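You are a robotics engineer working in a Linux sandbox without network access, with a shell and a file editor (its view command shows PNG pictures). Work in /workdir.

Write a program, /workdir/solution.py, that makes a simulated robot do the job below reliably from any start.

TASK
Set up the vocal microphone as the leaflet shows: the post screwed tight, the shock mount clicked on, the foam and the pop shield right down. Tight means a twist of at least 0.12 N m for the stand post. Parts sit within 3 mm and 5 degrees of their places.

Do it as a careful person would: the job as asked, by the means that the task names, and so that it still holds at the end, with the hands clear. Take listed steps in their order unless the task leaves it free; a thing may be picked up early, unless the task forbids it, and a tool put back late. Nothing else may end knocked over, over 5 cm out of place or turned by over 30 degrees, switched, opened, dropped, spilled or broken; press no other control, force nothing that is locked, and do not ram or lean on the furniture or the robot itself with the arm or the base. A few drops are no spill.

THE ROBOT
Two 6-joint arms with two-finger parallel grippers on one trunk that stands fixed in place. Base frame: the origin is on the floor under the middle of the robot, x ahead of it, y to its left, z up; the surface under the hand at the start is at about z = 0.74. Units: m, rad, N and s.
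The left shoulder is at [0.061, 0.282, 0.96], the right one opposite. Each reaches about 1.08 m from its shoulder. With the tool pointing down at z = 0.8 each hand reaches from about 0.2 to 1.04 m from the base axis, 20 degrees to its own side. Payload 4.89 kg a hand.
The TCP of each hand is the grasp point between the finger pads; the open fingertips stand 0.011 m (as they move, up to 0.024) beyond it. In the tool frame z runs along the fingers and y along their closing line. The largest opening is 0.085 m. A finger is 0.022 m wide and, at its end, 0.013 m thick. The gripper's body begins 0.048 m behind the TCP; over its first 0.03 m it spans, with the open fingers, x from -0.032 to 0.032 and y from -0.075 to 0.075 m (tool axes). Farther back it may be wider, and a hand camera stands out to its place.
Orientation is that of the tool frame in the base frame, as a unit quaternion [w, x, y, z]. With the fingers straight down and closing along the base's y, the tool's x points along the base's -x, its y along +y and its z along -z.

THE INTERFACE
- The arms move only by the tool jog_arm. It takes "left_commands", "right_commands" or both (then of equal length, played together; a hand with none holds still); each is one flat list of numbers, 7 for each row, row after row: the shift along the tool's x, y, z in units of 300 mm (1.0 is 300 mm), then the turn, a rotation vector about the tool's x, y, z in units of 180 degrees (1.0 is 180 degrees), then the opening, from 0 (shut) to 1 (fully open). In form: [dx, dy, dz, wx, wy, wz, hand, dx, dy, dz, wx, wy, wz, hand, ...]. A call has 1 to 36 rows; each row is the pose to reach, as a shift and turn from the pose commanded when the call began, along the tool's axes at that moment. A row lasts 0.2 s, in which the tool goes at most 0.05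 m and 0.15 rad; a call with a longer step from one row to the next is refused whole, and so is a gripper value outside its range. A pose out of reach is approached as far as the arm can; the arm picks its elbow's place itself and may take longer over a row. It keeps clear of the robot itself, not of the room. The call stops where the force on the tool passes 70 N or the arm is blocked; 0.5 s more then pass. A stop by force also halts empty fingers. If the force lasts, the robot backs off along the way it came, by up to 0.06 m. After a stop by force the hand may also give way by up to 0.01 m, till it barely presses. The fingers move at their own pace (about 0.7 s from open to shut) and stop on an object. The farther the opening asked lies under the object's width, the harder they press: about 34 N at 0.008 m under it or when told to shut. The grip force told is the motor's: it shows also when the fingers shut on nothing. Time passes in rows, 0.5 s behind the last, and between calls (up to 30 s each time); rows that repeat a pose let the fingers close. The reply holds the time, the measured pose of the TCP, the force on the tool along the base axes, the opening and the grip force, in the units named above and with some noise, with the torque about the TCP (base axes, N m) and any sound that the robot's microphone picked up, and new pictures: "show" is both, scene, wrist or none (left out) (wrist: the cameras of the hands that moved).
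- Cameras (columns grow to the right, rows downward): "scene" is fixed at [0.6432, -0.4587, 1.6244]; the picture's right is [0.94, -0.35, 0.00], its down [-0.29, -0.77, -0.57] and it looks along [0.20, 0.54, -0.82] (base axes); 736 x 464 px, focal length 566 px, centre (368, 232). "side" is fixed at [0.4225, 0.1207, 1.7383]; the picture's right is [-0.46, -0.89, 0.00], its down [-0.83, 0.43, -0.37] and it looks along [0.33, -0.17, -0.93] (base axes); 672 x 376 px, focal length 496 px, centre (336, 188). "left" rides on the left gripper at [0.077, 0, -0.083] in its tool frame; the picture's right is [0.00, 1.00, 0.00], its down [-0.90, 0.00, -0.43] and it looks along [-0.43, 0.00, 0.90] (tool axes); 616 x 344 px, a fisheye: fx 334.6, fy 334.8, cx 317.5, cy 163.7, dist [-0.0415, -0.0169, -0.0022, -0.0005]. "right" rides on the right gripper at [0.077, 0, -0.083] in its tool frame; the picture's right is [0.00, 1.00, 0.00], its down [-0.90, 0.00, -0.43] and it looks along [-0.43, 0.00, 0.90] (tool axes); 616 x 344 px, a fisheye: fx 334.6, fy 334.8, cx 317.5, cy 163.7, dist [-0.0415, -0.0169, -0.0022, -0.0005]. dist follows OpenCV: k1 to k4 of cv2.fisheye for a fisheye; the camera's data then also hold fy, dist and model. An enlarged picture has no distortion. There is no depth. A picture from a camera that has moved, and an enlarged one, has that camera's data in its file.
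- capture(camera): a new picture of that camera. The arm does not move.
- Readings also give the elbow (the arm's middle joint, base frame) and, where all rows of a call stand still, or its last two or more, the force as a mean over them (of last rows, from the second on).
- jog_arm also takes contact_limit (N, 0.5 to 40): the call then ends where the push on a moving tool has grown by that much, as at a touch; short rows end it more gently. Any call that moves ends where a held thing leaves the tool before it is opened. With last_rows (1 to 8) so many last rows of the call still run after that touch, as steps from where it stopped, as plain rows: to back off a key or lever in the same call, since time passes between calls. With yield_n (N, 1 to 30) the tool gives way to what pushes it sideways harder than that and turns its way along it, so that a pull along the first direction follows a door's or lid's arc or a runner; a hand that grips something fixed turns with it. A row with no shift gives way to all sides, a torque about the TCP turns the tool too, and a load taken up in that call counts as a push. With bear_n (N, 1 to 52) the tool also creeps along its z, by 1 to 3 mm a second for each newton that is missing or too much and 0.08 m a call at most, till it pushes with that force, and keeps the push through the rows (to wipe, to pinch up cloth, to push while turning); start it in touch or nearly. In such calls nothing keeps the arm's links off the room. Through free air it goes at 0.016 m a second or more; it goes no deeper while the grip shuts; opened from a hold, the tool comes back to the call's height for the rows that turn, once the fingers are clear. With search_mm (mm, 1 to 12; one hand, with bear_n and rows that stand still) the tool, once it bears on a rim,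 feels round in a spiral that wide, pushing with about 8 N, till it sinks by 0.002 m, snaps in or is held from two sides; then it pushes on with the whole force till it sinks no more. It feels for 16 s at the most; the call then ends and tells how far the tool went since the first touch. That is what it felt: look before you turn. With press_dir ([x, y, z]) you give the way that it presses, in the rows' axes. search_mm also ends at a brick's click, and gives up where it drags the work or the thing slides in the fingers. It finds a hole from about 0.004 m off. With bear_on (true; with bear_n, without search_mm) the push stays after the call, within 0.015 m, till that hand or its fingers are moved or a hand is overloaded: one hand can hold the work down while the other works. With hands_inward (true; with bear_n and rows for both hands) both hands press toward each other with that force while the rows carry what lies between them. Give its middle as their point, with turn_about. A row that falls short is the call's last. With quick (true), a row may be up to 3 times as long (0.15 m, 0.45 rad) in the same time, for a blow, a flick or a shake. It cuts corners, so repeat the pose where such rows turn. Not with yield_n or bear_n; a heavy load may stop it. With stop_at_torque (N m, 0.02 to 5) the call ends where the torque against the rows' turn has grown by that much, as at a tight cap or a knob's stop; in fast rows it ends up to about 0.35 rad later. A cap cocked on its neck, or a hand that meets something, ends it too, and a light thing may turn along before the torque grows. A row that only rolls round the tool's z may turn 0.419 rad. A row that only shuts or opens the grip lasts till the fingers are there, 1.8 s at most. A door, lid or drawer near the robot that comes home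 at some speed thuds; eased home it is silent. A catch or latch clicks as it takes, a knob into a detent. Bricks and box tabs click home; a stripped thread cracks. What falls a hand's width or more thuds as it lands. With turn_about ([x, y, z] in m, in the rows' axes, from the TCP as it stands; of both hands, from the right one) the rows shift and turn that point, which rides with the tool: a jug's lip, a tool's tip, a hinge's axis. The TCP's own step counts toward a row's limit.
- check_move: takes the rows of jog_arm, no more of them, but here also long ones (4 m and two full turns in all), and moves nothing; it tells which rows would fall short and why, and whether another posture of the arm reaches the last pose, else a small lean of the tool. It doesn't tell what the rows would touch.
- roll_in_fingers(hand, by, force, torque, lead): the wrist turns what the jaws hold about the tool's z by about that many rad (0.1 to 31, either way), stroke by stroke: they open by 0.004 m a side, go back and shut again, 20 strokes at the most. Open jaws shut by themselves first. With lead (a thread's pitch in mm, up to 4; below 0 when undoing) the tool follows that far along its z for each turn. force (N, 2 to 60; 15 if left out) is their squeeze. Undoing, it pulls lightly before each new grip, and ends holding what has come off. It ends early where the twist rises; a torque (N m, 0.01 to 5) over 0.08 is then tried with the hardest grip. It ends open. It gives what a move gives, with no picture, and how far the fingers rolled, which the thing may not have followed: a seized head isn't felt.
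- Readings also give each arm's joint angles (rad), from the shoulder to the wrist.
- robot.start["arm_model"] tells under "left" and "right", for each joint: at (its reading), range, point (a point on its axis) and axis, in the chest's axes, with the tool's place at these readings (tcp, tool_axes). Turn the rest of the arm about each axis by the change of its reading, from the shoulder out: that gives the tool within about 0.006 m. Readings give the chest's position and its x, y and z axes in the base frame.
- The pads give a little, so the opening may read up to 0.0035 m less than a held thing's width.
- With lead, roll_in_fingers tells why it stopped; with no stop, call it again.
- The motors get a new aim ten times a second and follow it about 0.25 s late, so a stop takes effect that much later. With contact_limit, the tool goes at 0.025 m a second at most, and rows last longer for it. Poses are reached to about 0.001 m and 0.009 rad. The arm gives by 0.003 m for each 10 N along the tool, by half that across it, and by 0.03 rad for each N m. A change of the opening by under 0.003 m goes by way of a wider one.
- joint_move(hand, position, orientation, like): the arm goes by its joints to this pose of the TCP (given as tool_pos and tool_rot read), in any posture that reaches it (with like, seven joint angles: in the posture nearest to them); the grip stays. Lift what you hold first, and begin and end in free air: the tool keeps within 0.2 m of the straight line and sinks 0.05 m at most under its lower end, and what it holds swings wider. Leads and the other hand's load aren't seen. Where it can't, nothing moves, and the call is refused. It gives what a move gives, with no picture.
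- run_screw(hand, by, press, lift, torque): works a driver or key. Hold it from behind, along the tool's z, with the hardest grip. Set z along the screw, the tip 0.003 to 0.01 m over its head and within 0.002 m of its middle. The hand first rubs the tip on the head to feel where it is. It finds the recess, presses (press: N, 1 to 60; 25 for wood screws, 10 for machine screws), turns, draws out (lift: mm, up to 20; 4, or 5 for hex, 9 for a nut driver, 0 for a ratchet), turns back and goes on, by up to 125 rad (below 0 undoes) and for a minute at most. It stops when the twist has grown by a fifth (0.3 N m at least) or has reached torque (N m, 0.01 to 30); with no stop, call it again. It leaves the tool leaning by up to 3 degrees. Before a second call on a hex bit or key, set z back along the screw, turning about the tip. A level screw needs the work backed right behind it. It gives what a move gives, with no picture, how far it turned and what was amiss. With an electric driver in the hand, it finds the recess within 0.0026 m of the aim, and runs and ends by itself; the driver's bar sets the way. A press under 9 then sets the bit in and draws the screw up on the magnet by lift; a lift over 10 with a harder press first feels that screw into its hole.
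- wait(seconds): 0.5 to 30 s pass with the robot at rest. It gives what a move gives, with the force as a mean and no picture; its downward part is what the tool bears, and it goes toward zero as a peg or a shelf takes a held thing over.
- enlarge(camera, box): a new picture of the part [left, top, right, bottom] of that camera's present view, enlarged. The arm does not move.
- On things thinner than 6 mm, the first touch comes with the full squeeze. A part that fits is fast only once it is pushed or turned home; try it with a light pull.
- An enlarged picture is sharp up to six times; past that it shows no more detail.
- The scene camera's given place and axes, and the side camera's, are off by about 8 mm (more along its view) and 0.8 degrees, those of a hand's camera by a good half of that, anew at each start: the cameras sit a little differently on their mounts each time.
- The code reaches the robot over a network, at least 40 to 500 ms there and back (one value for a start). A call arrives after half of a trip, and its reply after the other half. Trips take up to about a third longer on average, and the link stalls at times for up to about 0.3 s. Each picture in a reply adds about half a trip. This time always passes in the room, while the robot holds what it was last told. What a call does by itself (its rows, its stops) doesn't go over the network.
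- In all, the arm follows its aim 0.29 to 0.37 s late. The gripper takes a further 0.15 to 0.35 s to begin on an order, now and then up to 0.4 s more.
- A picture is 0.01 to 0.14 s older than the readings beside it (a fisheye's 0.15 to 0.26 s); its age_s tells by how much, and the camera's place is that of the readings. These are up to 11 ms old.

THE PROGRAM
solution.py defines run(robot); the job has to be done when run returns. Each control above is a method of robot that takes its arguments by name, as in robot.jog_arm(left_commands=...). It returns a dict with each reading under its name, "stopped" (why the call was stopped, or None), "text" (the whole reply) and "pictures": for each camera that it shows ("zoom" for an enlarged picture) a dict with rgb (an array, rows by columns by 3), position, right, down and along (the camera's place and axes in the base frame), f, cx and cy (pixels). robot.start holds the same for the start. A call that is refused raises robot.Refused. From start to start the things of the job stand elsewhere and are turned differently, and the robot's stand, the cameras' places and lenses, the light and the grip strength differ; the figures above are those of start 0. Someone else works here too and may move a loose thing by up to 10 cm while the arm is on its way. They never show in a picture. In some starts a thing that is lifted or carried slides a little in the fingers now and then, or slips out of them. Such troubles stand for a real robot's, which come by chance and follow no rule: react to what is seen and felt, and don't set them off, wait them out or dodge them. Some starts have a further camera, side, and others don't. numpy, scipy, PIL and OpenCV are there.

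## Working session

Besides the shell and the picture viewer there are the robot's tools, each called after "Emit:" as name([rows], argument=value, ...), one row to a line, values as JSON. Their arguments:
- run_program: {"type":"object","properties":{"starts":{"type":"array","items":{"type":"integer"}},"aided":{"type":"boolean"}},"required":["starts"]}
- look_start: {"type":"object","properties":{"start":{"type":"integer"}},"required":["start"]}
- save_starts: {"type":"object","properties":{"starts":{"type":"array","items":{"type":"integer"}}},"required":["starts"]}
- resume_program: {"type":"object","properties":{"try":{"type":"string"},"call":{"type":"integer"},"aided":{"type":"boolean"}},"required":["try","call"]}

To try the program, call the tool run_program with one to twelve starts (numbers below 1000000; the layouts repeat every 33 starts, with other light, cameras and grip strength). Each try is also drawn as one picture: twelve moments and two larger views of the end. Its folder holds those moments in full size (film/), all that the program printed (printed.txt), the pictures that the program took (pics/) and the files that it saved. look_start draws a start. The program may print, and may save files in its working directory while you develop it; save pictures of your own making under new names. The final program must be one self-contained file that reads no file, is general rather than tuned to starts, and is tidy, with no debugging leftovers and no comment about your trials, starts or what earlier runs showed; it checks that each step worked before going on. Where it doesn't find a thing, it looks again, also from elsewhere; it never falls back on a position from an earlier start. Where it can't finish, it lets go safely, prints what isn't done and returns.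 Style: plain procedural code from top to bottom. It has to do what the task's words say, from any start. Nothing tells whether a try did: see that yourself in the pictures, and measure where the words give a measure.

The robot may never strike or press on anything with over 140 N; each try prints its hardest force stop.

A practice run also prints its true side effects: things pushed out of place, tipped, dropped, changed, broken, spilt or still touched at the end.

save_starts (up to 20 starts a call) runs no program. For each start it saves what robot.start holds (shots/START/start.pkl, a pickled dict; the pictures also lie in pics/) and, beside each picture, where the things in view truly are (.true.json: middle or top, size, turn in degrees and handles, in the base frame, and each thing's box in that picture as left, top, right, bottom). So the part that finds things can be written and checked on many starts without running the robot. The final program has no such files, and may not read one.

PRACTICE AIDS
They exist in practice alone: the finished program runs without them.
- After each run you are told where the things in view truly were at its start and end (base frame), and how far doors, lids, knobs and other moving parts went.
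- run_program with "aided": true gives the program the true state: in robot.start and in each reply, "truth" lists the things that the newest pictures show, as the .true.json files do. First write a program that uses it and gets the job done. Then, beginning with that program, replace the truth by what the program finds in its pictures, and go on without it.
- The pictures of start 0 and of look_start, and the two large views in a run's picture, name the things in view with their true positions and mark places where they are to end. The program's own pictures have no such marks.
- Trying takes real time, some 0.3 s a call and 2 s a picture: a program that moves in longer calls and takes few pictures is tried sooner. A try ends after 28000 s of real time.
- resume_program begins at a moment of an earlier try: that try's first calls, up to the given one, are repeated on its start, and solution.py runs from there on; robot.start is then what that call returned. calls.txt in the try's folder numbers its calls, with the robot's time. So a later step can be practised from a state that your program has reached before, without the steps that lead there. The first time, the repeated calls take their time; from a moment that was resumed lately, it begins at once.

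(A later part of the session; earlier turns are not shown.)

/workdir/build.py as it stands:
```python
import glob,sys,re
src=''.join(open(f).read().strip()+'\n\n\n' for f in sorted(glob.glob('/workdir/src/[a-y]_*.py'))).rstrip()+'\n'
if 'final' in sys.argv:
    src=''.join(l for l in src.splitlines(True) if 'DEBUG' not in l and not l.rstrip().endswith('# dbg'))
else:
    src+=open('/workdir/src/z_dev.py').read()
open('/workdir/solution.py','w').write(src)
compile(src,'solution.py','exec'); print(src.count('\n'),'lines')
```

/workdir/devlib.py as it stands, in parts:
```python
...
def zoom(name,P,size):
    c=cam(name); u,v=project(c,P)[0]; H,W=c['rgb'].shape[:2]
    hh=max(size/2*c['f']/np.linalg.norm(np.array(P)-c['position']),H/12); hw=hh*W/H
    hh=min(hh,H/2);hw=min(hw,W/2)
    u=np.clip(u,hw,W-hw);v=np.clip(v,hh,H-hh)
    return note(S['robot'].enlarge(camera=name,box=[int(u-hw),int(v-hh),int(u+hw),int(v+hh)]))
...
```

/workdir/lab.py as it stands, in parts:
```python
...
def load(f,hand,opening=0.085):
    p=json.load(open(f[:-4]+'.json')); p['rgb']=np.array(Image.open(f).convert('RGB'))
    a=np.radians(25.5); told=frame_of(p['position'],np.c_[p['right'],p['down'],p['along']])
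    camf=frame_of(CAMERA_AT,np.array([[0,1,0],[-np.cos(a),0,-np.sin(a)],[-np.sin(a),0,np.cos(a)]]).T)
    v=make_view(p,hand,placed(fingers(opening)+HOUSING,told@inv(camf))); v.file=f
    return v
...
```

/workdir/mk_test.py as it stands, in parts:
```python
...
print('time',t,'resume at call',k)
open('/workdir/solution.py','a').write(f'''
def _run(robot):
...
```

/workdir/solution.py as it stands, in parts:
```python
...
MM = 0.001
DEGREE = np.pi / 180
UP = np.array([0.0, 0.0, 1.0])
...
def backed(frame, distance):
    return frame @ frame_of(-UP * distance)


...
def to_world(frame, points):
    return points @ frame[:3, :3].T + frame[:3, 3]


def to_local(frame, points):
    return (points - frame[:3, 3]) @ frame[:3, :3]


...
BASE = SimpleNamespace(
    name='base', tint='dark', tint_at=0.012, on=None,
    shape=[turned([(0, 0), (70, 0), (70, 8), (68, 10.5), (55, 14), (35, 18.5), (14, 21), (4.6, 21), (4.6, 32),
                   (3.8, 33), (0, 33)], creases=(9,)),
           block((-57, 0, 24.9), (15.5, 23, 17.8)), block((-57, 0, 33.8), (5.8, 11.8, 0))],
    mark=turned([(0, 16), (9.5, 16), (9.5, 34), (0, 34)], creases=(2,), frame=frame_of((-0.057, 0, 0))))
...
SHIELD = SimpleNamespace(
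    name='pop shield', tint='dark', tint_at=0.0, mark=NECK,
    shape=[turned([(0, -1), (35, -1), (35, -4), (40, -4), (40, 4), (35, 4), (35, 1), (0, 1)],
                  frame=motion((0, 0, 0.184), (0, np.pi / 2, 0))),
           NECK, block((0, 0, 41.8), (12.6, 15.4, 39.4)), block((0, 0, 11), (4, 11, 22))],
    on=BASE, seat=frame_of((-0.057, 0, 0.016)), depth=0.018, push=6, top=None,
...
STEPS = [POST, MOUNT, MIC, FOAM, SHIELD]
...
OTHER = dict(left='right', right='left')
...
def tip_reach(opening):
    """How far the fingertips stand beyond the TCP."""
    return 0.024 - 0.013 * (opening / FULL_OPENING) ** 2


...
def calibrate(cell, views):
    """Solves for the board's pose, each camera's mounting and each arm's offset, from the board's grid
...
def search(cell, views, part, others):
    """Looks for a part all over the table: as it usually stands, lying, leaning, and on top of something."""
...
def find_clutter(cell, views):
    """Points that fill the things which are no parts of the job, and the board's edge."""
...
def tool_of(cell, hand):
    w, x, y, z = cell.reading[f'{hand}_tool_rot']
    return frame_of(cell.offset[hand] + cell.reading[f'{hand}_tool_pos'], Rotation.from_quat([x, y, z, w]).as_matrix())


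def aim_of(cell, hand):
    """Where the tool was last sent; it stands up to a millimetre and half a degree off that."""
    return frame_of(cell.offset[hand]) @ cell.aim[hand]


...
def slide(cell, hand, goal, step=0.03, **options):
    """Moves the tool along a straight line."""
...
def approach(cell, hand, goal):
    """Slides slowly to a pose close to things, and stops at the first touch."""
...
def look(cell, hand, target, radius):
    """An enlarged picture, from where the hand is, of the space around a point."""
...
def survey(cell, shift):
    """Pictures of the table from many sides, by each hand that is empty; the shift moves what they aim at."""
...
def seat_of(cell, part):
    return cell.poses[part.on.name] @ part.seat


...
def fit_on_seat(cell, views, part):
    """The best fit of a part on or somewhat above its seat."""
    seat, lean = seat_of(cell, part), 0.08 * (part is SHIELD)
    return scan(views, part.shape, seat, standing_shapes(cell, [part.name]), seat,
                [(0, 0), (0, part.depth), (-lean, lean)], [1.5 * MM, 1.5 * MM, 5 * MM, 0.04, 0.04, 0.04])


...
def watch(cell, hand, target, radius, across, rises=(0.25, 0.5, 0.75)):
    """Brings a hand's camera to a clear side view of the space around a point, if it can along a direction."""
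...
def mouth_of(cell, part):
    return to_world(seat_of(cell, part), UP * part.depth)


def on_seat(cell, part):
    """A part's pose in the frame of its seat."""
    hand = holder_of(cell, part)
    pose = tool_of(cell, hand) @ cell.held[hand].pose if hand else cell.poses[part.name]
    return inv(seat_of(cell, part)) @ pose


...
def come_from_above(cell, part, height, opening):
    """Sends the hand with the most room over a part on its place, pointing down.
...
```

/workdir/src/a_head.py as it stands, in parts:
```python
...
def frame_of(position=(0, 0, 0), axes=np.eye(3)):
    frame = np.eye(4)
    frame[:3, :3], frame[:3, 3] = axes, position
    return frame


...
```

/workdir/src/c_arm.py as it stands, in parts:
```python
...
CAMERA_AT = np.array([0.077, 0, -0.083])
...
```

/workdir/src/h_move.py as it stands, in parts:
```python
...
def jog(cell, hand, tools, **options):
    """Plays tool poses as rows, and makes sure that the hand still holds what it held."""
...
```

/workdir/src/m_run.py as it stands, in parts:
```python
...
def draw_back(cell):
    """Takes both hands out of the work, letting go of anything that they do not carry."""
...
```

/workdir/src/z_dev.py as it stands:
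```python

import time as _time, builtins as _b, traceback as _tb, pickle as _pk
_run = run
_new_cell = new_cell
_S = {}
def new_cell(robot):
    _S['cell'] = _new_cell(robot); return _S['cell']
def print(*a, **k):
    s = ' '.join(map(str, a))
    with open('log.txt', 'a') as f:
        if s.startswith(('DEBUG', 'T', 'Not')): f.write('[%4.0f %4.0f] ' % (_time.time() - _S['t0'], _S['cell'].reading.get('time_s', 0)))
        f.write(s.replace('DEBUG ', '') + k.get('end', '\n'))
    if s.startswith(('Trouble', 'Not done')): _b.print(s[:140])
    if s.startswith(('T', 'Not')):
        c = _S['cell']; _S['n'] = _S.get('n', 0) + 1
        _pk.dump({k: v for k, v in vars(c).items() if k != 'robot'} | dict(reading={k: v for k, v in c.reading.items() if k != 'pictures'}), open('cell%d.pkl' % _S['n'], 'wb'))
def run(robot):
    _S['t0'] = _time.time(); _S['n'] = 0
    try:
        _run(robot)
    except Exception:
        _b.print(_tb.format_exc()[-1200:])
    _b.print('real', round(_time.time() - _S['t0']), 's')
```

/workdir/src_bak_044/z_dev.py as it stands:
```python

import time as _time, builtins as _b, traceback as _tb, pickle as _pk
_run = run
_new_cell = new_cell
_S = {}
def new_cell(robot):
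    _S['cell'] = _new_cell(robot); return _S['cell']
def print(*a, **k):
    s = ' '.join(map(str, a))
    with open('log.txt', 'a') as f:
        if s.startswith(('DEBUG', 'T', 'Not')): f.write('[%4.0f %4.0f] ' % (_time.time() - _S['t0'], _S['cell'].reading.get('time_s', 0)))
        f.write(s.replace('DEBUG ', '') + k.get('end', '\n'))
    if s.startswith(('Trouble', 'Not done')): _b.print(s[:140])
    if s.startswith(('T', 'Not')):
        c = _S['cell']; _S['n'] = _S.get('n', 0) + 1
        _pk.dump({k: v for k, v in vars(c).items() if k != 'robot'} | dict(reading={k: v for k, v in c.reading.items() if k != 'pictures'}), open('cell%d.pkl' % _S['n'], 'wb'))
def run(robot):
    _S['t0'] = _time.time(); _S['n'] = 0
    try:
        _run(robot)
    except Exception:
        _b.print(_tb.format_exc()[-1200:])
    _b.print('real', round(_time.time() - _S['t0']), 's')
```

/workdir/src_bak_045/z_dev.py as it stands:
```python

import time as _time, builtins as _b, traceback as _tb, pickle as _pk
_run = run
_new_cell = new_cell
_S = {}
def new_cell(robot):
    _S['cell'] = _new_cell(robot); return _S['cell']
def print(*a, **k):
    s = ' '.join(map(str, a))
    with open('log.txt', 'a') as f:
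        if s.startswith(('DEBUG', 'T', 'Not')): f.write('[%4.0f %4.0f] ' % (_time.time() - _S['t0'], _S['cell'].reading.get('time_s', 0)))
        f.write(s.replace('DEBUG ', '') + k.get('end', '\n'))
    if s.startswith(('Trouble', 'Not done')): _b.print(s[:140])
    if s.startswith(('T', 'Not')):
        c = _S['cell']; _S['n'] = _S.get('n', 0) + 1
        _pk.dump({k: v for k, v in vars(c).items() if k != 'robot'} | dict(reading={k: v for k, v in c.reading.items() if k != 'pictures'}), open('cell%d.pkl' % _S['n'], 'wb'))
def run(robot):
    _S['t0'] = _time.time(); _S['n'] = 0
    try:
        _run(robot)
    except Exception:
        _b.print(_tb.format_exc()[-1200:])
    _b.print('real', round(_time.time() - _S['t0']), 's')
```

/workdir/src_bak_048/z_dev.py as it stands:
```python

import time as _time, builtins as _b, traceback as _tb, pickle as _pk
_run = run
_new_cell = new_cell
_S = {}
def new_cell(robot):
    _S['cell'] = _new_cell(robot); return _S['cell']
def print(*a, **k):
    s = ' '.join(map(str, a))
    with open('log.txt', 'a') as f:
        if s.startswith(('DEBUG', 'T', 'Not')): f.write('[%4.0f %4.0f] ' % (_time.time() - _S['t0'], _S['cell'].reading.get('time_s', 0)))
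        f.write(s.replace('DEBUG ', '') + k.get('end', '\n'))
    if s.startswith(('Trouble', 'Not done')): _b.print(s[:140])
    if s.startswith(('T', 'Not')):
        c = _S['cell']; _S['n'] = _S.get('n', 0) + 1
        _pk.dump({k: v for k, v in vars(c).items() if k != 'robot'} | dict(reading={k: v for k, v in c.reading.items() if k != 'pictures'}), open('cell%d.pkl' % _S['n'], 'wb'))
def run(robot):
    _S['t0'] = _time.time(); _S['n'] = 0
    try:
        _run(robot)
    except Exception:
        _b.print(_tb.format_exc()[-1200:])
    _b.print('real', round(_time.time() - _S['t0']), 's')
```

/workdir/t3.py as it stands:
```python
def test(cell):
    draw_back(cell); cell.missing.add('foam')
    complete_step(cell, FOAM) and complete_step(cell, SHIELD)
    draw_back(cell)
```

Emit:
run_program(starts=[330001,330005,330008,330010,330012,330014])

```text
start 330001: the program ran to its end; ended at 602 s after 249 calls; force stops 0; side effects: none; picture: runs/051_start330001/film.png
truly, at the start (base frame, m): round stand base middle [0.64, 0.147, 0.769], turned -65.0 degrees; vocal microphone middle [0.848, -0.013, 0.814], turned -92.0 degrees; foam windscreen middle [0.801, 0.1, 0.786], turned 135.0 degrees; pop shield middle [0.8, 0.201, 0.864], turned -90.0 degrees; stand post middle [0.679, -0.145, 0.778], turned -165.0 degrees; shock mount middle [0.745, -0.056, 0.778], turned -152.0 degrees; synthesiser tuning knob middle [0.725, -0.287, 0.803], turned to -0.0 degrees (shut -135.0, open 135.0); synthesiser speed knob middle [0.725, -0.359, 0.803], turned to -0.0 degrees (shut -135.0, open 135.0); desk synthesiser middle [0.673, -0.395, 0.769], turned -90.0 degrees; synthesiser brightness knob middle [0.725, -0.431, 0.803], turned to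 -0.0 degrees (shut -135.0, open 135.0); blue patch plug middle [0.826, -0.203, 0.746], turned -90.0 degrees; blue patch plug middle [0.826, -0.237, 0.746], turned -90.0 degrees; purple patch plug middle [0.826, -0.273, 0.746], turned -90.0 degrees; purple patch plug middle [0.826, -0.307, 0.746], turned -90.0 degrees; microphone work board middle [0.74, 0.055, 0.757], turned -90.0 degrees; yellow patch plug middle [0.826, -0.343, 0.746], turned -90.0 degrees
truly, at the end (base frame, m): round stand base middle [0.639, 0.144, 0.769], turned -65.0 degrees; vocal microphone middle [0.639, 0.145, 0.92], turned -66.0 degrees; foam windscreen middle [0.639, 0.143, 0.962], turned 116.0 degrees; pop shield middle [0.614, 0.197, 0.88], turned -64.0 degrees; stand post middle [0.639, 0.144, 0.811], turned 134.0 degrees; shock mount middle [0.639, 0.144, 0.859], turned -112.0 degrees
truly, parts that move: synthesiser tuning knob turns from -135 (shut) to 135 (open) degrees: -0 at the start, -0 to -0 on the way, -0 at the end; synthesiser speed knob turns from -135 (shut) to 135 (open) degrees: -0 at the start, -0 to -0 on the way, -0 at the end; synthesiser brightness knob turns from -135 (shut) to 135 (open) degrees: -0 at the start, -0 to -0 on the way, -0 at the end
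The post is on.
The shock mount is on.
The microphone is on.
The foam is on.
The pop shield is on.

start 330005: the program ran to its end; ended at 1116 s after 438 calls; force stops 0; side effects: none; picture: runs/051_start330005/film.png
truly, at the start (base frame, m): round stand base middle [0.694, 0.067, 0.769], turned 178.0 degrees; vocal microphone middle [0.896, 0.029, 0.814], turned 115.0 degrees; foam windscreen middle [0.899, 0.134, 0.786], turned -111.0 degrees; pop shield middle [0.845, 0.232, 0.864], turned -90.0 degrees; stand post middle [0.594, 0.017, 0.778], turned 158.0 degrees; shock mount middle [0.762, -0.117, 0.766], turned -101.0 degrees; synthesiser tuning knob middle [0.775, -0.237, 0.803], turned to -0.0 degrees (shut -135.0, open 135.0); synthesiser speed knob middle [0.775, -0.309, 0.803], turned to -0.0 degrees (shut -135.0, open 135.0); desk synthesiser middle [0.723, -0.345, 0.769], turned -90.0 degrees; synthesiser brightness knob middle [0.775, -0.381, 0.803], turned to -0.0 degrees (shut -135.0, open 135.0); microphone work board middle [0.785, 0.085, 0.757], turned -90.0 degrees; synthesiser loudness knob middle [0.775, -0.453, 0.803], turned to -0.0 degrees (shut -135.0, open 135.0); blue patch plug middle [0.876, -0.187, 0.746], turned -90.0 degrees; purple patch plug middle [0.876, -0.223, 0.746], turned -90.0 degrees; blue patch plug middle [0.876, -0.153, 0.746], turned -90.0 degrees; purple patch plug middle [0.876, -0.257, 0.746], turned -90.0 degrees
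truly, at the end (base frame, m): round stand base middle [0.694, 0.069, 0.769], turned 178.0 degrees; vocal microphone middle [0.694, 0.069, 0.92], turned 112.0 degrees; foam windscreen middle [0.693, 0.07, 0.962], turned -147.0 degrees; pop shield middle [0.746, 0.067, 0.88], turned 178.0 degrees; stand post middle [0.694, 0.069, 0.811], turned 165.0 degrees; shock mount middle [0.694, 0.069, 0.859], turned -162.0 degrees
truly, parts that move: synthesiser tuning knob turns from -135 (shut) to 135 (open) degrees: -0 at the start, -0 to -0 on the way, -0 at the end; synthesiser speed knob turns from -135 (shut) to 135 (open) degrees: -0 at the start, -0 to -0 on the way, -0 at the end; synthesiser brightness knob turns from -135 (shut) to 135 (open) degrees: -0 at the start, -0 to -0 on the way, -0 at the end; synthesiser loudness knob turns from -135 (shut) to 135 (open) degrees: -0 at the start, -0 to -0 on the way, -0 at the end
The post is on.
The shock mount is on.
The microphone is on.
The foam is on.
Trouble: the left hand falls short of its goal: stopped in row 16 (left hand): the force on the tool changed by as much as was asked; the commanded pose now lies on the row's line, as far along as the tool got
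Trouble: no hand can get at the pop shield
Trouble: no hand can get at the pop shield
Trouble: no hand can get at the pop shield
Trouble: no hand can get at the pop shield
Trouble: no hand can get at the pop shield
The pop shield is on.

start 330008: the program ran to its end; ended at 1235 s after 438 calls; force stops 0; side effects: none; picture: runs/051_start330008/film.png
truly, at the start (base frame, m): round stand base middle [0.681, 0.123, 0.769], turned 176.0 degrees; vocal microphone middle [0.898, -0.03, 0.814], turned 56.0 degrees; foam windscreen middle [0.877, 0.166, 0.786], turned -14.0 degrees; pop shield middle [0.807, 0.265, 0.864], turned -92.0 degrees; stand post middle [0.666, 0.025, 0.79], turned 75.0 degrees; shock mount middle [0.748, -0.097, 0.766], turned -113.0 degrees; synthesiser tuning knob middle [0.725, -0.237, 0.803], turned to -0.0 degrees (shut -135.0, open 135.0); synthesiser speed knob middle [0.725, -0.309, 0.803], turned to -0.0 degrees (shut -135.0, open 135.0); desk synthesiser middle [0.673, -0.345, 0.769], turned -90.0 degrees; synthesiser brightness knob middle [0.725, -0.381, 0.803], turned to -0.0 degrees (shut -135.0, open 135.0); microphone work board middle [0.743, 0.12, 0.757], turned -92.0 degrees; blue patch plug middle [0.826, -0.153, 0.746], turned -90.0 degrees; blue patch plug middle [0.826, -0.187, 0.746], turned -90.0 degrees; purple patch plug middle [0.826, -0.223, 0.746], turned -90.0 degrees; purple patch plug middle [0.826, -0.257, 0.746], turned -90.0 degrees; synthesiser loudness knob middle [0.725, -0.453, 0.803], turned to -0.0 degrees (shut -135.0, open 135.0)
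truly, at the end (base frame, m): round stand base middle [0.682, 0.122, 0.769], turned 176.0 degrees; vocal microphone middle [0.682, 0.122, 0.92], turned 68.0 degrees; foam windscreen middle [0.681, 0.123, 0.962], turned -46.0 degrees; pop shield middle [0.737, 0.118, 0.88], turned -4.0 degrees; stand post middle [0.682, 0.122, 0.811], turned 169.0 degrees; shock mount middle [0.682, 0.122, 0.859], turned -43.0 degrees
truly, parts that move: synthesiser tuning knob turns from -135 (shut) to 135 (open) degrees: -0 at the start, -0 to -0 on the way, -0 at the end; synthesiser speed knob turns from -135 (shut) to 135 (open) degrees: -0 at the start, -0 to -0 on the way, -0 at the end; synthesiser brightness knob turns from -135 (shut) to 135 (open) degrees: -0 at the start, -0 to -0 on the way, -0 at the end; synthesiser loudness knob turns from -135 (shut) to 135 (open) degrees: -0 at the start, -0 to -0 on the way, -0 at the end
The post is on.
Trouble: the shock mount is no longer where it was
The shock mount is on.
The microphone is on.
The foam is on.
Trouble: the right hand falls short of its goal: stopped in row 3 (right hand): the force on the tool changed by as much as was asked; the commanded pose now lies on the row's line, as far along as the tool got
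Trouble: the right hand falls short of its goal: stopped in row 3 (right hand): the force on the tool changed by as much as was asked; the commanded pose now lies on the row's line, as far along as the tool got
Trouble: the right hand falls short of its goal: stopped in row 3 (right hand): the force on the tool changed by as much as was asked; the commanded pose now lies on the row's line, as far along as the tool got
The pop shield is on.

start 330010: the program ran to its end; ended at 686 s after 236 calls; force stops 0; side effects: none; picture: runs/051_start330010/film.png
truly, at the start (base frame, m): round stand base middle [0.672, 0.02, 0.769], turned 164.0 degrees; vocal microphone middle [0.907, -0.241, 0.814], turned 176.0 degrees; foam windscreen middle [0.83, 0.143, 0.774], turned -24.0 degrees; pop shield middle [0.837, 0.051, 0.864], turned -90.0 degrees; stand post middle [0.731, -0.175, 0.79], turned -38.0 degrees; shock mount middle [0.816, -0.263, 0.778], turned 171.0 degrees; synthesiser tuning knob middle [0.775, -0.437, 0.803], turned to -0.0 degrees (shut -135.0, open 135.0); synthesiser speed knob middle [0.775, -0.509, 0.803], turned to -0.0 degrees (shut -135.0, open 135.0); blue patch plug middle [0.876, -0.353, 0.746], turned -90.0 degrees; blue patch plug middle [0.876, -0.387, 0.746], turned -90.0 degrees; microphone work board middle [0.778, -0.096, 0.757], turned -90.0 degrees; purple patch plug middle [0.876, -0.423, 0.746], turned -90.0 degrees; desk synthesiser middle [0.723, -0.545, 0.769], turned -90.0 degrees; purple patch plug middle [0.876, -0.457, 0.746], turned -90.0 degrees; synthesiser brightness knob middle [0.775, -0.581, 0.803], turned to -0.0 degrees (shut -135.0, open 135.0); yellow patch plug middle [0.876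, -0.493, 0.746], turned -90.0 degrees
truly, at the end (base frame, m): round stand base middle [0.673, 0.02, 0.769], turned 163.0 degrees; vocal microphone middle [0.672, 0.02, 0.92], turned -156.0 degrees; foam windscreen middle [0.671, 0.02, 0.962], turned 23.0 degrees; pop shield middle [0.729, 0.003, 0.88], turned 163.0 degrees; stand post middle [0.673, 0.02, 0.811], turned -21.0 degrees; shock mount middle [0.673, 0.02, 0.859], turned -130.0 degrees
truly, parts that move: synthesiser tuning knob turns from -135 (shut) to 135 (open) degrees: -0 at the start, -0 to -0 on the way, -0 at the end; synthesiser speed knob turns from -135 (shut) to 135 (open) degrees: -0 at the start, -0 to -0 on the way, -0 at the end; synthesiser brightness knob turns from -135 (shut) to 135 (open) degrees: -0 at the start, -0 to -0 on the way, -0 at the end
The post is on.
The shock mount is on.
The microphone is on.
Trouble: the foam is no longer where it was
The foam is on.
The pop shield is on.

start 330012: the program ran to its end; ended at 547 s after 226 calls; force stops 0; side effects: none; picture: runs/051_start330012/film.png
truly, at the start (base frame, m): round stand base middle [0.639, 0.207, 0.769], turned 141.0 degrees; vocal microphone middle [0.822, -0.042, 0.814], turned 15.0 degrees; foam windscreen middle [0.808, 0.124, 0.786], turned 113.0 degrees; pop shield middle [0.797, 0.27, 0.864], turned -90.0 degrees; stand post middle [0.608, 0.043, 0.79], turned -122.0 degrees; shock mount middle [0.704, -0.124, 0.766], turned 158.0 degrees; synthesiser tuning knob middle [0.725, -0.237, 0.803], turned to -0.0 degrees (shut -135.0, open 135.0); synthesiser speed knob middle [0.725, -0.309, 0.803], turned to -0.0 degrees (shut -135.0, open 135.0); desk synthesiser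 middle [0.673, -0.345, 0.769], turned -90.0 degrees; synthesiser brightness knob middle [0.725, -0.381, 0.803], turned to -0.0 degrees (shut -135.0, open 135.0); blue patch plug middle [0.826, -0.153, 0.746], turned -90.0 degrees; blue patch plug middle [0.826, -0.187, 0.746], turned -90.0 degrees
truly, at the end (base frame, m): round stand base middle [0.639, 0.206, 0.769], turned 141.0 degrees; vocal microphone middle [0.639, 0.206, 0.92], turned 39.0 degrees; foam windscreen middle [0.639, 0.206, 0.962], turned 119.0 degrees; pop shield middle [0.682, 0.171, 0.88], turned -39.0 degrees; stand post middle [0.639, 0.206, 0.811], turned -126.0 degrees; shock mount middle [0.639, 0.206, 0.859], turned -120.0 degrees
truly, parts that move: synthesiser tuning knob turns from -135 (shut) to 135 (open) degrees: -0 at the start, -0 to -0 on the way, -0 at the end; synthesiser speed knob turns from -135 (shut) to 135 (open) degrees: -0 at the start, -0 to -0 on the way, -0 at the end; synthesiser brightness knob turns from -135 (shut) to 135 (open) degrees: -0 at the start, -0 to -0 on the way, -0 at the end; synthesiser loudness knob turns from -135 (shut) to 135 (open) degrees: -0 at the start, -0 to -0 on the way, -0 at the end
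The post is on.
The shock mount is on.
The microphone is on.
The foam is on.
The pop shield is on.

start 330014: the program ran to its end; ended at 1255 s after 479 calls; force stops 0; side effects: none; picture: runs/051_start330014/film.png
truly, at the start (base frame, m): round stand base middle [0.838, 0.029, 0.769], turned 178.0 degrees; vocal microphone middle [0.959, -0.156, 0.814], turned -34.0 degrees; foam windscreen middle [0.88, -0.209, 0.774], turned 179.0 degrees; pop shield middle [0.894, 0.159, 0.864], turned -91.0 degrees; stand post middle [0.702, -0.215, 0.778], turned -164.0 degrees; shock mount middle [0.785, -0.146, 0.778], turned -55.0 degrees; microphone work board middle [0.832, 0.013, 0.757], turned -91.0 degrees; synthesiser tuning knob middle [0.825, -0.337, 0.803], turned to -0.0 degrees (shut -135.0, open 135.0); synthesiser speed knob middle [0.825, -0.409, 0.803], turned to -0.0 degrees (shut -135.0, open 135.0); desk synthesiser middle [0.773, -0.445, 0.769], turned -90.0 degrees; synthesiser brightness knob middle [0.825, -0.481, 0.803], turned to -0.0 degrees (shut -135.0, open 135.0)
truly, at the end (base frame, m): round stand base middle [0.837, 0.028, 0.769], turned 178.0 degrees; vocal microphone middle [0.837, 0.028, 0.92], turned -24.0 degrees; foam windscreen middle [0.837, 0.027, 0.962], turned -71.0 degrees; pop shield middle [0.896, 0.026, 0.88], turned 178.0 degrees; stand post middle [0.837, 0.028, 0.811], turned -53.0 degrees; shock mount middle [0.837, 0.028, 0.859], turned -121.0 degrees
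truly, parts that move: synthesiser tuning knob turns from -135 (shut) to 135 (open) degrees: -0 at the start, -0 to -0 on the way, -0 at the end; synthesiser speed knob turns from -135 (shut) to 135 (open) degrees: -0 at the start, -0 to -0 on the way, -0 at the end; synthesiser brightness knob turns from -135 (shut) to 135 (open) degrees: -0 at the start, -0 to -0 on the way, -0 at the end
The post is on.
Trouble: the shock mount is no longer where it was
The shock mount is on.
The microphone is on.
The foam is on.
Trouble: the right hand falls short of its goal: stopped in row 3 (right hand): the force on the tool changed by as much as was asked; the commanded pose now lies on the row's line, as far along as the tool got
Trouble: the right hand falls short of its goal: stopped in row 3 (right hand): the force on the tool changed by as much as was asked; the commanded pose now lies on the row's line, as far along as the tool got
The pop shield is on.
```

View /workdir/runs/051_start330005/film.png

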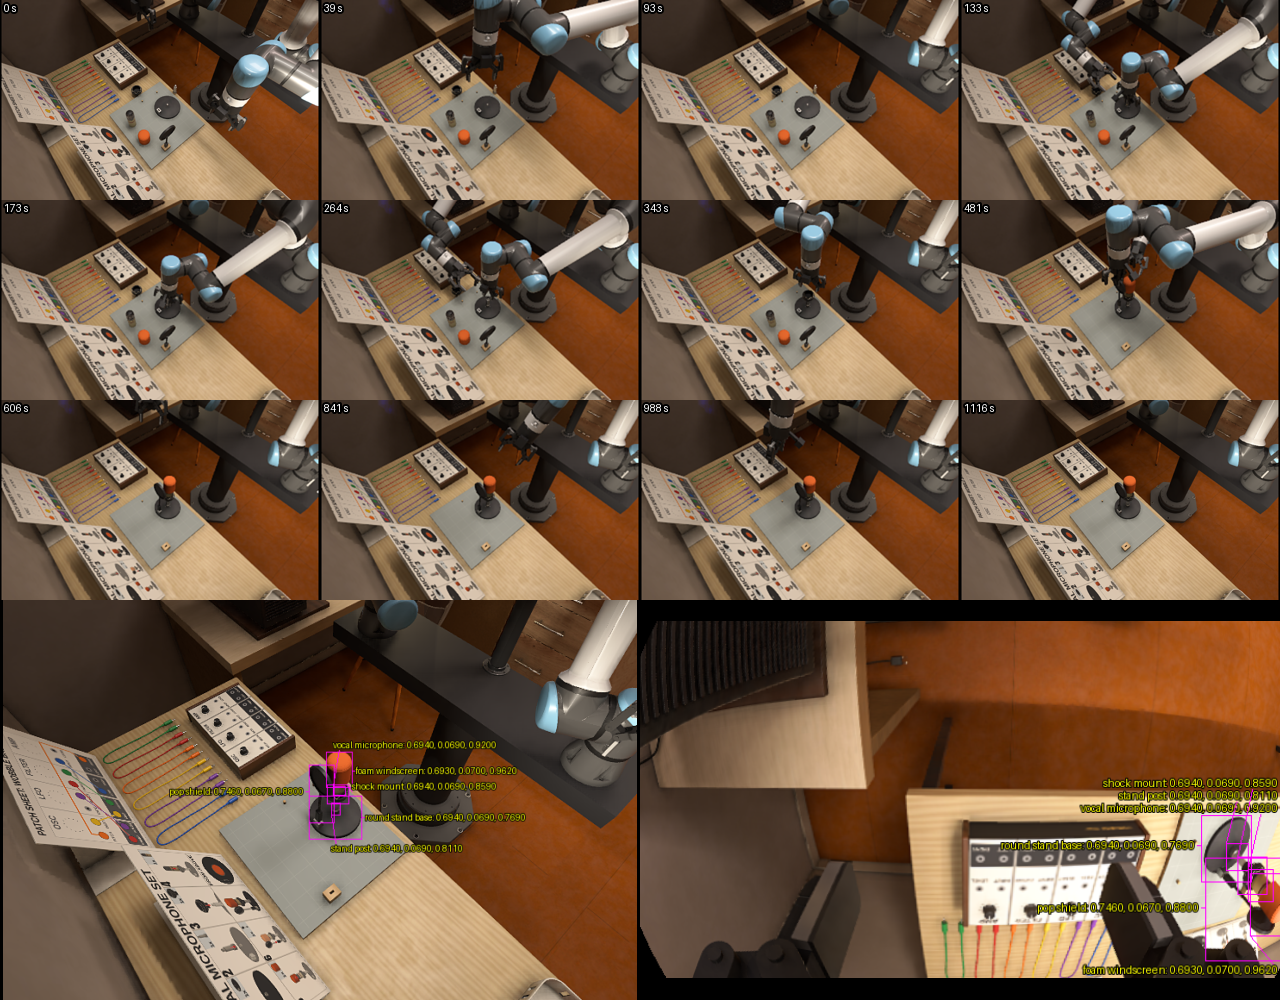

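```bash
cd /workdir && cat > trace.py <<'E'
exec(open('lab.py').read())
a=np.radians(25.5)
camf=frame_of(CAMERA_AT,np.array([[0,1,0],[-np.cos(a),0,-np.sin(a)],[-np.sin(a),0,np.cos(a)]]).T)
run=sys.argv[1]; t0=float(sys.argv[2]); t1=float(sys.argv[3]) if len(sys.argv)>3 else 1e9
calls=[l.split() for l in open(f'runs/{run}/calls.txt') if l[0].isdigit()]
fs=sorted(glob.glob(f'runs/{run}/pics/*zoom.json')); k=0; line=''
for c in calls:
    t=float(c[1])
    if c[3]=='enlarge':
        p=json.load(open(fs[k])); name=fs[k].split('/')[-1][:3]; k+=1
        if t0<t<t1:
            T=frame_of(p['position'],Rotation.from_matrix(np.c_[p['right'],p['down'],p['along']]).as_matrix())@inv(camf)
            print(line,'|',c[0],t,name,T[:3,3],T[:3,2].round(2)); line=''
    elif t0<t<t1: line+='.'
E
python trace.py 051_start330005 440 720
```

```text
..... | 181 446.4 215 [0.694 0.184 1.074] [-0.   -0.86 -0.51]
 | 182 446.7 216 [0.648 0.045 1.016] [ 0.63  0.34 -0.7 ]
... | 186 462.1 221 [0.845 0.24  1.042] [ 0.   -0.01 -1.  ]
...... | 193 480.9 229 [0.753 0.071 1.04 ] [-0. -0. -1.]
 | 194 481.2 230 [ 0.596 -0.025  0.894] [ 0.75  0.43 -0.51]
. | 196 488.1 232 [0.752 0.068 1.011] [-0. -0. -1.]
 | 197 488.5 233 [ 0.596 -0.025  0.894] [ 0.75  0.43 -0.51]
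....... | 205 506.2 241 [0.754 0.068 1.059] [-0. -0. -1.]
 | 206 506.6 243 [ 0.626 -0.063  0.987] [ 0.61  0.61 -0.51]
... | 210 520.1 247 [0.764 0.07  1.058] [-0.05  0.   -1.  ]
....... | 218 537.1 256 [0.751 0.072 1.041] [ 0.01  0.   -1.  ]
 | 219 537.5 257 [ 0.596 -0.023  0.895] [ 0.75  0.43 -0.51]
. | 221 544.4 259 [0.75  0.071 1.01 ] [ 0.01 -0.   -1.  ]
 | 222 544.8 260 [ 0.596 -0.023  0.895] [ 0.75  0.43 -0.51]
........ | 231 563.7 269 [0.752 0.071 1.058] [-0. -0. -1.]
 | 232 564.0 270 [ 0.624 -0.062  0.985] [ 0.61  0.61 -0.5 ]
... | 236 578.0 275 [0.745 0.071 1.057] [ 0.02 -0.01 -1.  ]
...... | 243 597.1 282 [ 0.77  -0.046  1.104] [ 0.17 -0.1  -0.98]
. | 245 600.1 284 [ 0.69  -0.142  1.081] [-0.08  0.05 -1.  ]
. | 247 603.1 286 [0.596 0.074 1.084] [ 0.35 -0.25 -0.9 ]
. | 249 606.4 289 [ 0.587 -0.189  1.096] [ 0.32  0.26 -0.91]
. | 251 609.6 291 [ 0.742 -0.231  1.092] [ 0.05  0.37 -0.93]
. | 253 613.7 293 [ 0.721 -0.066  1.078] [ 0.35 -0.01 -0.94]
... | 257 626.8 297 [0.772 0.107 1.104] [ 0.17  0.11 -0.98]
. | 259 629.9 299 [0.69  0.204 1.082] [-0.08 -0.05 -1.  ]
. | 261 632.9 301 [ 0.596 -0.019  1.085] [ 0.35  0.25 -0.9 ]
. | 263 636.2 303 [0.584 0.253 1.095] [ 0.32 -0.26 -0.91]
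. | 265 639.5 306 [0.743 0.291 1.094] [ 0.05 -0.37 -0.93]
. | 267 643.6 308 [0.721 0.126 1.079] [ 0.35  0.01 -0.94]
... | 271 677.3 313 [0.744 0.069 1.056] [ 0.03 -0.   -1.  ]
........ | 280 702.1 322 [0.752 0.07  1.04 ] [ 0. -0. -1.]
 | 281 702.5 323 [0.598 0.156 0.894] [ 0.75 -0.43 -0.51]
.. | 284 710.2 326 [0.752 0.071 1.015] [ 0. -0. -1.]
 | 285 710.6 327 [0.598 0.156 0.894] [ 0.75 -0.43 -0.51]
```

```bash
cd /workdir && cat mk_test.py | head -30; tail -2 runs/051_start330005/calls.txt; cat > mk_nudge.py <<'E'
import glob,sys,subprocess
src=''.join(open(f).read() for f in sorted(glob.glob('/workdir/src/[a-y]_*.py')))
src+=open('/workdir/src/z_dev.py').read().replace('_run = run','def _run(robot): return trial(robot)')
src+=open(sys.argv[1]).read()
open('/workdir/solution.py','w').write(src)
E
cat > trial1.py <<'E'

def assembled_cell(robot):
    cell = new_cell(robot)
    views = survey(cell, (0, 0)); cell.calibrated = calibrate(cell, views)
    cell.poses[BASE.name] = search(cell, views, BASE, [])[0]
    for part in STEPS:
        cell.poses[part.name] = seat_of(cell, part); pose, share, n = fit_on_seat(cell, views, part)
        cell.poses[part.name] = pose; cell.fitted.append(part); print('DEBUG', part.name, share, n)
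    cell.fitted.pop()
    cell.clutter, cell.mapped = find_clutter(cell, views), True
    return cell

def state(cell):
    p = on_seat(cell, SHIELD)
    return 'lean %.2f side %.2f spin %.1f foot %s mid %.1f' % (p[0, 2] / DEGREE, p[1, 2] / DEGREE, np.arctan(p[1, 0] / p[0, 0]) / DEGREE, (p[:3, 3] / MM).round(1), to_world(p, UP * 0.112)[0] / MM)

def peek(cell, hand):
    target = mouth_of(cell, SHIELD) + UP * 0.1
    views = [look(cell, OTHER[hand], target, 0.13)]
    cell.poses[SHIELD.name] = fit_on_seat(cell, views, SHIELD)[0]

def drag(cell, hand, touching, leans, press):
    seat = seat_of(cell, SHIELD); top = to_world(on_seat(cell, SHIELD), UP * 0.224)
    at = lambda x: frame_of(seat[:3, 0] * x + seat[:3, 1] * top[1]) @ touching
    approach(cell, hand, backed(at(top[0]), 4 * MM))
    r = slide(cell, hand, backed(at(top[0]), -3 * MM), step=0.7 * MM, contact_limit=press)
    depth = (touching - aim_of(cell, hand))[2, 3]
    peek(cell, hand)
    _b.print('  down %.1f' % (depth / MM), bool(r['stopped']), r.get(hand + '_mean force'), state(cell))
    for lean in leans:
        r = slide(cell, hand, backed(at(lean * DEGREE * 0.224), -depth), step=1.5 * MM, rest=4)
        peek(cell, hand)
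        _b.print('  to', lean, 'tool %.2f' % (to_local(seat, tool_of(cell, hand)[:3, 3])[0] / 0.224 / DEGREE), r.get(hand + '_mean force'), state(cell))
    slide(cell, hand, backed(aim_of(cell, hand), 4 * MM), step=1 * MM)
    slide(cell, hand, backed(aim_of(cell, hand), 0.03))
    cell.robot.wait(seconds=1)
    peek(cell, hand); _b.print('=>', state(cell))

def trial(robot):
    cell = assembled_cell(robot); _b.print(state(cell))
    hand, touching = come_from_above(cell, SHIELD, 0.224 + tip_reach(0), 0)
    watch(cell, OTHER[hand], mouth_of(cell, SHIELD) + UP * 0.1, 0.13, seat_of(cell, SHIELD)[:3, 1])
    peek(cell, hand); _b.print(hand, (inv(seat_of(cell, SHIELD)) @ touching)[:3, 1].round(2), state(cell))
    for leans in ([-0.5], [0], [-3], [0], [0.5], [3], [0], [1.5], [3, -0.4]):
        drag(cell, hand, touching, leans, 2)
E
python mk_nudge.py trial1.py
```

```text
# usage: mk_test.py RUN CELL BODYFILE  -> solution.py that resumes from that cell
import sys,os,pickle,re
run,n,body=sys.argv[1:4]
os.system('python /workdir/build.py')
t=pickle.load(open(f'/workdir/runs/{run}/cell{n}.pkl','rb'))['reading']['time_s']
calls=[(int(l.split()[0]),float(l.split()[1])) for l in open(f'/workdir/runs/{run}/calls.txt') if re.match(r'\d',l)]
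k=max(i for i,s in calls if s<=t+0.05)
L=[l for l in open(f'/workdir/runs/{run}/calls.txt') if re.match(r'\d',l)]
while k<len(L) and 'enlarge' in L[k]: k+=1
print('time',t,'resume at call',k)
open('/workdir/solution.py','a').write(f'''
def _run(robot):
    cell = SimpleNamespace(**_pk.load(open('/workdir/runs/{run}/cell{n}.pkl', 'rb')))
    by = {{p.name: p for p in PARTS}}; cell.fitted = [by[p.name] for p in cell.fitted]; cell.robot = robot
    for h in cell.held.values():
        if h: h.part = by[h.part.name]
    _S['cell'] = cell
    test(cell)
'''+open(body).read())
437 1109.4 s enlarge
438 1115.6 s jog_arm
```

Emit:
resume_program(try="051_start330005", call=438)

```text
start 330005: the program ran to its end; ended at 1112 s after 0 calls; force stops 0; side effects: vm base on the floor; vm cradle on the floor; vm mic on the floor; vm foam on the floor; picture: runs/052_start330005/film.png
truly, at the start (base frame, m): round stand base middle [0.694, 0.067, 0.769], turned 178.0 degrees; vocal microphone middle [0.896, 0.029, 0.814], turned 115.0 degrees; foam windscreen middle [0.899, 0.134, 0.786], turned -111.0 degrees; pop shield middle [0.845, 0.232, 0.864], turned -90.0 degrees; stand post middle [0.594, 0.017, 0.778], turned 158.0 degrees; shock mount middle [0.762, -0.117, 0.766], turned -101.0 degrees; synthesiser tuning knob middle [0.775, -0.237, 0.803], turned to -0.0 degrees (shut -135.0, open 135.0); synthesiser speed knob middle [0.775, -0.309, 0.803], turned to -0.0 degrees (shut -135.0, open 135.0); desk synthesiser middle [0.723, -0.345, 0.769], turned -90.0 degrees; synthesiser brightness knob middle [0.775, -0.381, 0.803], turned to -0.0 degrees (shut -135.0, open 135.0); microphone work board middle [0.785, 0.085, 0.757], turned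 -90.0 degrees; synthesiser loudness knob middle [0.775, -0.453, 0.803], turned to -0.0 degrees (shut -135.0, open 135.0); blue patch plug middle [0.876, -0.187, 0.746], turned -90.0 degrees; purple patch plug middle [0.876, -0.223, 0.746], turned -90.0 degrees; blue patch plug middle [0.876, -0.153, 0.746], turned -90.0 degrees; purple patch plug middle [0.876, -0.257, 0.746], turned -90.0 degrees
truly, at the end (base frame, m): round stand base middle [0.104, 0.932, 0.065], turned -128.0 degrees; vocal microphone middle [0.223, 0.842, 0.028], turned -105.0 degrees; foam windscreen middle [0.147, 0.953, 0.028], turned -12.0 degrees; pop shield middle [0.83, 0.024, 0.892], turned -140.0 degrees; stand post middle [0.137, 0.908, 0.054], turned -128.0 degrees; shock mount middle [0.174, 0.881, 0.041], turned -138.0 degrees
truly, parts that move: synthesiser tuning knob turns from -135 (shut) to 135 (open) degrees: -0 at the start, -0 to -0 on the way, -0 at the end; synthesiser speed knob turns from -135 (shut) to 135 (open) degrees: -0 at the start, -0 to -0 on the way, -0 at the end; synthesiser brightness knob turns from -135 (shut) to 135 (open) degrees: -0 at the start, -0 to -0 on the way, -0 at the end; synthesiser loudness knob turns from -135 (shut) to 135 (open) degrees: -0 at the start, -0 to -0 on the way, -0 at the end
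Traceback (most recent call last):
  File "solution.py", line 1806, in run
    _run(robot)
    ~~~~^^^^^^^
  File "solution.py", line 1789, in _run
    def _run(robot): return trial(robot)
                            ~~~~~^^^^^^^
  File "solution.py", line 1849, in trial
    cell = assembled_cell(robot); _b.print(state(cell))
  File "solution.py", line 1812, in assembled_cell
    cell = new_cell(robot)
  File "solution.py", line 1793, in new_cell
    _S['cell'] = _new_cell(robot); return _S['cell']
                 ~~~~~~~~~^^^^^^^
  File "solution.py", line 1683, in new_cell
    view = make_view(robot.start['pictures'][hand], hand, [])
                     ~~~~~~~~~~~~~~~~~~~~~~~^^^^^^
KeyError: 'left'

real 0 s
```

```bash
cd /workdir && diff -rq src src_bak_048; ls runs | tail -3; ls runs/047_start1020 runs/047_start1012; python - <<'E'
s=open('trial1.py').read()
s=s[s.index('def state'):]
s=s.replace('''def trial(robot):
    cell = assembled_cell(robot); _b.print(state(cell))
''','''def test(cell):
    cell.fitted.pop(); _b.print(state(cell))
    draw_back(cell)
''')
open('trial1.py','w').write('\n'+s)
E
python mk_test.py 047_start1020 5 trial1.py
```

```text
051_start330012
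051_start330014
052_start330005
runs/047_start1012:
calls.txt
cell1.pkl
cell2.pkl
cell3.pkl
cell4.pkl
cell5.pkl
cell6.pkl
film
film.png
log.txt
pics
printed.txt
solution.py

runs/047_start1020:
calls.txt
cell1.pkl
cell2.pkl
cell3.pkl
cell4.pkl
cell5.pkl
film
film.png
log.txt
pics
printed.txt
solution.py
1818 lines
time 526.3 resume at call 220
```

Emit:
resume_program(try="047_start1020", call=220)

```text
start 1020: the program ran to its end; ended at 717 s after 99 calls; force stops 0; side effects: none; picture: runs/053_start1020/film.png
truly, at the start (base frame, m): round stand base middle [0.647, 0.173, 0.769], turned 173.0 degrees; vocal microphone middle [0.908, -0.03, 0.814], turned -80.0 degrees; foam windscreen middle [0.765, -0.121, 0.774], turned 85.0 degrees; pop shield middle [0.804, 0.274, 0.864], turned -88.0 degrees; stand post middle [0.673, 0.0, 0.79], turned 102.0 degrees; shock mount middle [0.768, -0.002, 0.778], turned 23.0 degrees; synthesiser tuning knob middle [0.725, -0.237, 0.803], turned to -0.0 degrees (shut -135.0, open 135.0); synthesiser speed knob middle [0.725, -0.309, 0.803], turned to -0.0 degrees (shut -135.0, open 135.0); desk synthesiser middle [0.673, -0.345, 0.769], turned -90.0 degrees; synthesiser brightness knob middle [0.725, -0.381, 0.803], turned to -0.0 degrees (shut -135.0, open 135.0); synthesiser loudness knob middle [0.725, -0.453, 0.803], turned to -0.0 degrees (shut -135.0, open 135.0); microphone work board middle [0.749, 0.125, 0.757], turned -88.0 degrees; purple patch plug middle [0.826, -0.223, 0.746], turned -90.0 degrees; blue patch plug middle [0.826, -0.187, 0.746], turned -90.0 degrees; purple patch plug middle [0.826, -0.257, 0.746], turned -90.0 degrees; blue patch plug middle [0.826, -0.153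, 0.746], turned -90.0 degrees
truly, at the end (base frame, m): round stand base middle [0.646, 0.174, 0.769], turned 172.0 degrees; vocal microphone middle [0.646, 0.173, 0.92], turned -57.0 degrees; foam windscreen middle [0.646, 0.173, 0.962], turned -147.0 degrees; pop shield middle [0.697, 0.167, 0.88], turned 172.0 degrees; stand post middle [0.646, 0.174, 0.811], turned 86.0 degrees; shock mount middle [0.646, 0.174, 0.859], turned 106.0 degrees; microphone work board middle [0.748, 0.125, 0.757], turned -88.0 degrees; synthesiser tuning knob middle [0.725, -0.237, 0.803], turned to -0.0 degrees (shut -135.0, open 135.0); blue patch plug middle [0.826, -0.153, 0.746], turned -90.0 degrees; blue patch plug middle [0.826, -0.187, 0.746], turned -90.0 degrees; synthesiser speed knob middle [0.725, -0.309, 0.803], turned to -0.0 degrees (shut -135.0, open 135.0); purple patch plug middle [0.826, -0.223, 0.746], turned -90.0 degrees; purple patch plug middle [0.826, -0.257, 0.746], turned -90.0 degrees; desk synthesiser middle [0.673, -0.345, 0.769], turned -90.0 degrees; yellow patch plug middle [0.826, -0.293, 0.746], turned -90.0 degrees; blue patch lead middle [0.954, -0.17, 0.743]
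truly, parts that move: synthesiser tuning knob turns from -135 (shut) to 135 (open) degrees: -0 at the start, -0 to -0 on the way, -0 at the end; synthesiser speed knob turns from -135 (shut) to 135 (open) degrees: -0 at the start, -0 to -0 on the way, -0 at the end; synthesiser brightness knob turns from -135 (shut) to 135 (open) degrees: -0 at the start, -0 to -0 on the way, -0 at the end; synthesiser loudness knob turns from -135 (shut) to 135 (open) degrees: -0 at the start, -0 to -0 on the way, -0 at the end
ean 0.01 side -0.21 spin -0.0 foot [-0.5  0.1 -0.4] mid -0.5
left [-0. -1.  0.] lean 0.53 side -0.43 spin -0.9 foot [ 0.3 -0.2  0.4] mid 1.4
  down 0.7 True None lean 0.54 side -0.36 spin -1.0 foot [ 0.3 -0.1 -0.2] mid 1.3
  to -0.5 tool -0.20 [0.16, 0.11, 0.06] lean 0.47 side -0.50 spin -1.0 foot [ 0.3 -0.1 -0.2] mid 1.2
=> lean 0.50 side -0.25 spin -1.0 foot [ 0.3 -0.  -0.1] mid 1.3
  down 0.4 True None lean 0.48 side -0.47 spin -1.0 foot [ 0.3 -0.1 -0.3] mid 1.2
  to 0 tool 0.06 [-0.08, 0.13, 0.13] lean -0.02 side -0.35 spin -1.1 foot [ 0.3 -0.1 -0.2] mid 0.3
=> lean -3.23 side -0.27 spin -0.5 foot [ 0.7 -0.2 -0. ] mid -5.6
  down 0.7 True None lean -3.33 side -0.63 spin -0.4 foot [ 0.7 -0.3  0. ] mid -5.8
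  to -3 tool -2.99 [-0.08, 0.02, 0.09] lean -3.08 side -0.38 spin -0.5 foot [ 0.8 -0.1 -0.2] mid -5.3
=> lean -3.27 side -0.33 spin -0.5 foot [ 0.7 -0.2 -0. ] mid -5.7
  down 0.7 True None lean -3.31 side -0.46 spin -0.5 foot [ 0.7 -0.2 -0.2] mid -5.7
  to 0 tool -0.07 [-0.25, -0.16, 0.5] lean -0.40 side -0.28 spin -0.4 foot [ 0.6 -0.1 -0.3] mid -0.2
=> lean -3.24 side -0.29 spin -0.5 foot [ 0.7 -0.2 -0. ] mid -5.6
  down 0.8 True None lean -3.32 side -0.56 spin -0.4 foot [ 0.7 -0.3  0.1] mid -5.8
  to 0.5 tool 0.53 [-0.16, 0.02, 2.62] lean -0.56 side -0.40 spin -0.3 foot [ 0.5 -0.1 -0.2] mid -0.6
=> lean -0.15 side -0.14 spin -0.3 foot [ 0.6 -0.1 -0.1] mid 0.3
  down 0.5 True None lean -0.22 side -0.33 spin -0.3 foot [ 0.6 -0.1 -0.2] mid 0.2
  to 3 tool 3.18 [-0.09, -0.03, -0.03] lean -3.17 side -0.04 spin -0.5 foot [ 0.7 -0.2  0.2] mid -5.5
=> lean -3.23 side -0.21 spin -0.5 foot [ 0.7 -0.3  0.3] mid -5.6
  down 0.6 True None lean -3.38 side -0.72 spin -0.4 foot [ 0.7 -0.4  0. ] mid -5.9
  to 0 tool -0.05 [0.12, 0.15, 0.15] lean -1.75 side -0.21 spin -0.5 foot [ 0.6 -0.2 -0.1] mid -2.8
=> lean -3.25 side -0.35 spin -0.5 foot [ 0.7 -0.2 -0. ] mid -5.6
  down 0.4 True None lean -3.36 side -0.47 spin -0.5 foot [ 0.8 -0.2 -0.2] mid -5.8
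  to 1.5 tool 1.59 [0.03, 0.01, -0.11] lean -3.22 side -0.21 spin -0.5 foot [ 0.7 -0.3  0.2] mid -5.6
=> lean -3.23 side -0.22 spin -0.5 foot [ 0.7 -0.3  0.3] mid -5.6
  down 0.5 True None lean -3.29 side -0.62 spin -0.4 foot [ 0.7 -0.4  0. ] mid -5.7
  to 3 tool 3.11 [0.22, 0.08, 0.09] lean 2.89 side -0.38 spin -0.3 foot [-0.3 -0.1 -0.1] mid 5.3
  to -0.4 tool -0.54 [-0.01, 0.05, 0.46] lean 2.85 side -0.25 spin -0.2 foot [-0.3 -0.1  0.3] mid 5.3
=> lean 2.84 side -0.32 spin -0.2 foot [-0.3 -0.2  0.2] mid 5.3
real 223 s
```

```bash
cd /workdir && python - <<'E'
s=open('trial1.py').read()
a=s.index('def drag'); b=s.index('def test')
s=s[:a]+'''def drag(cell, hand, touching, leans, press):
    seat = seat_of(cell, SHIELD); top = to_world(on_seat(cell, SHIELD), UP * 0.224)
    at = lambda x: frame_of(seat[:3, 0] * x + seat[:3, 1] * top[1]) @ touching
    approach(cell, hand, backed(at(top[0]), 4 * MM))
    r = slide(cell, hand, backed(at(top[0]), -3 * MM), step=0.7 * MM, contact_limit=2)
    start = aim_of(cell, hand); x0 = top[0]; xs = [x0] * 5
    for lean in leans:
        x1 = lean * DEGREE * 0.224; xs += list(np.linspace(x0, x1, int(abs(x1 - x0) / 0.002) + 2)[1:]) + [x1] * 3; x0 = x1
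    r = jog(cell, hand, [frame_of(seat[:3, 0] * (x - top[0])) @ start for x in xs], bear_n=press)
    peek(cell, hand)
    _b.print('  to', leans, press, 'tool %.2f z %.1f' % (to_local(seat, tool_of(cell, hand)[:3, 3])[0] / 0.224 / DEGREE, (tool_of(cell, hand) - touching)[2, 3] / MM), r.get(hand + '_mean force'), r['stopped'], state(cell))
    slide(cell, hand, backed(aim_of(cell, hand), 4 * MM), step=1 * MM)
    slide(cell, hand, backed(aim_of(cell, hand), 0.03))
    cell.robot.wait(seconds=1)
    peek(cell, hand); _b.print('=>', state(cell))

'''+s[b:]
s=s.replace('''    for leans in ([-0.5], [0], [-3], [0], [0.5], [3], [0], [1.5], [3, -0.4]):
        drag(cell, hand, touching, leans, 2)''','''    for leans, press in (([-3], 2), ([0.4], 2), ([3], 2), ([-0.4], 2), ([-3], 3), ([0.4], 3), ([1.7], 3), ([3, -0.4], 3), ([-1.7], 3), ([0], 3), ([3], 3), ([-0.8], 3)):
        drag(cell, hand, touching, leans, press)''')
open('trial1.py','w').write(s)
E
python mk_test.py 047_start1020 5 trial1.py
```

```text
1818 lines
time 526.3 resume at call 220
```

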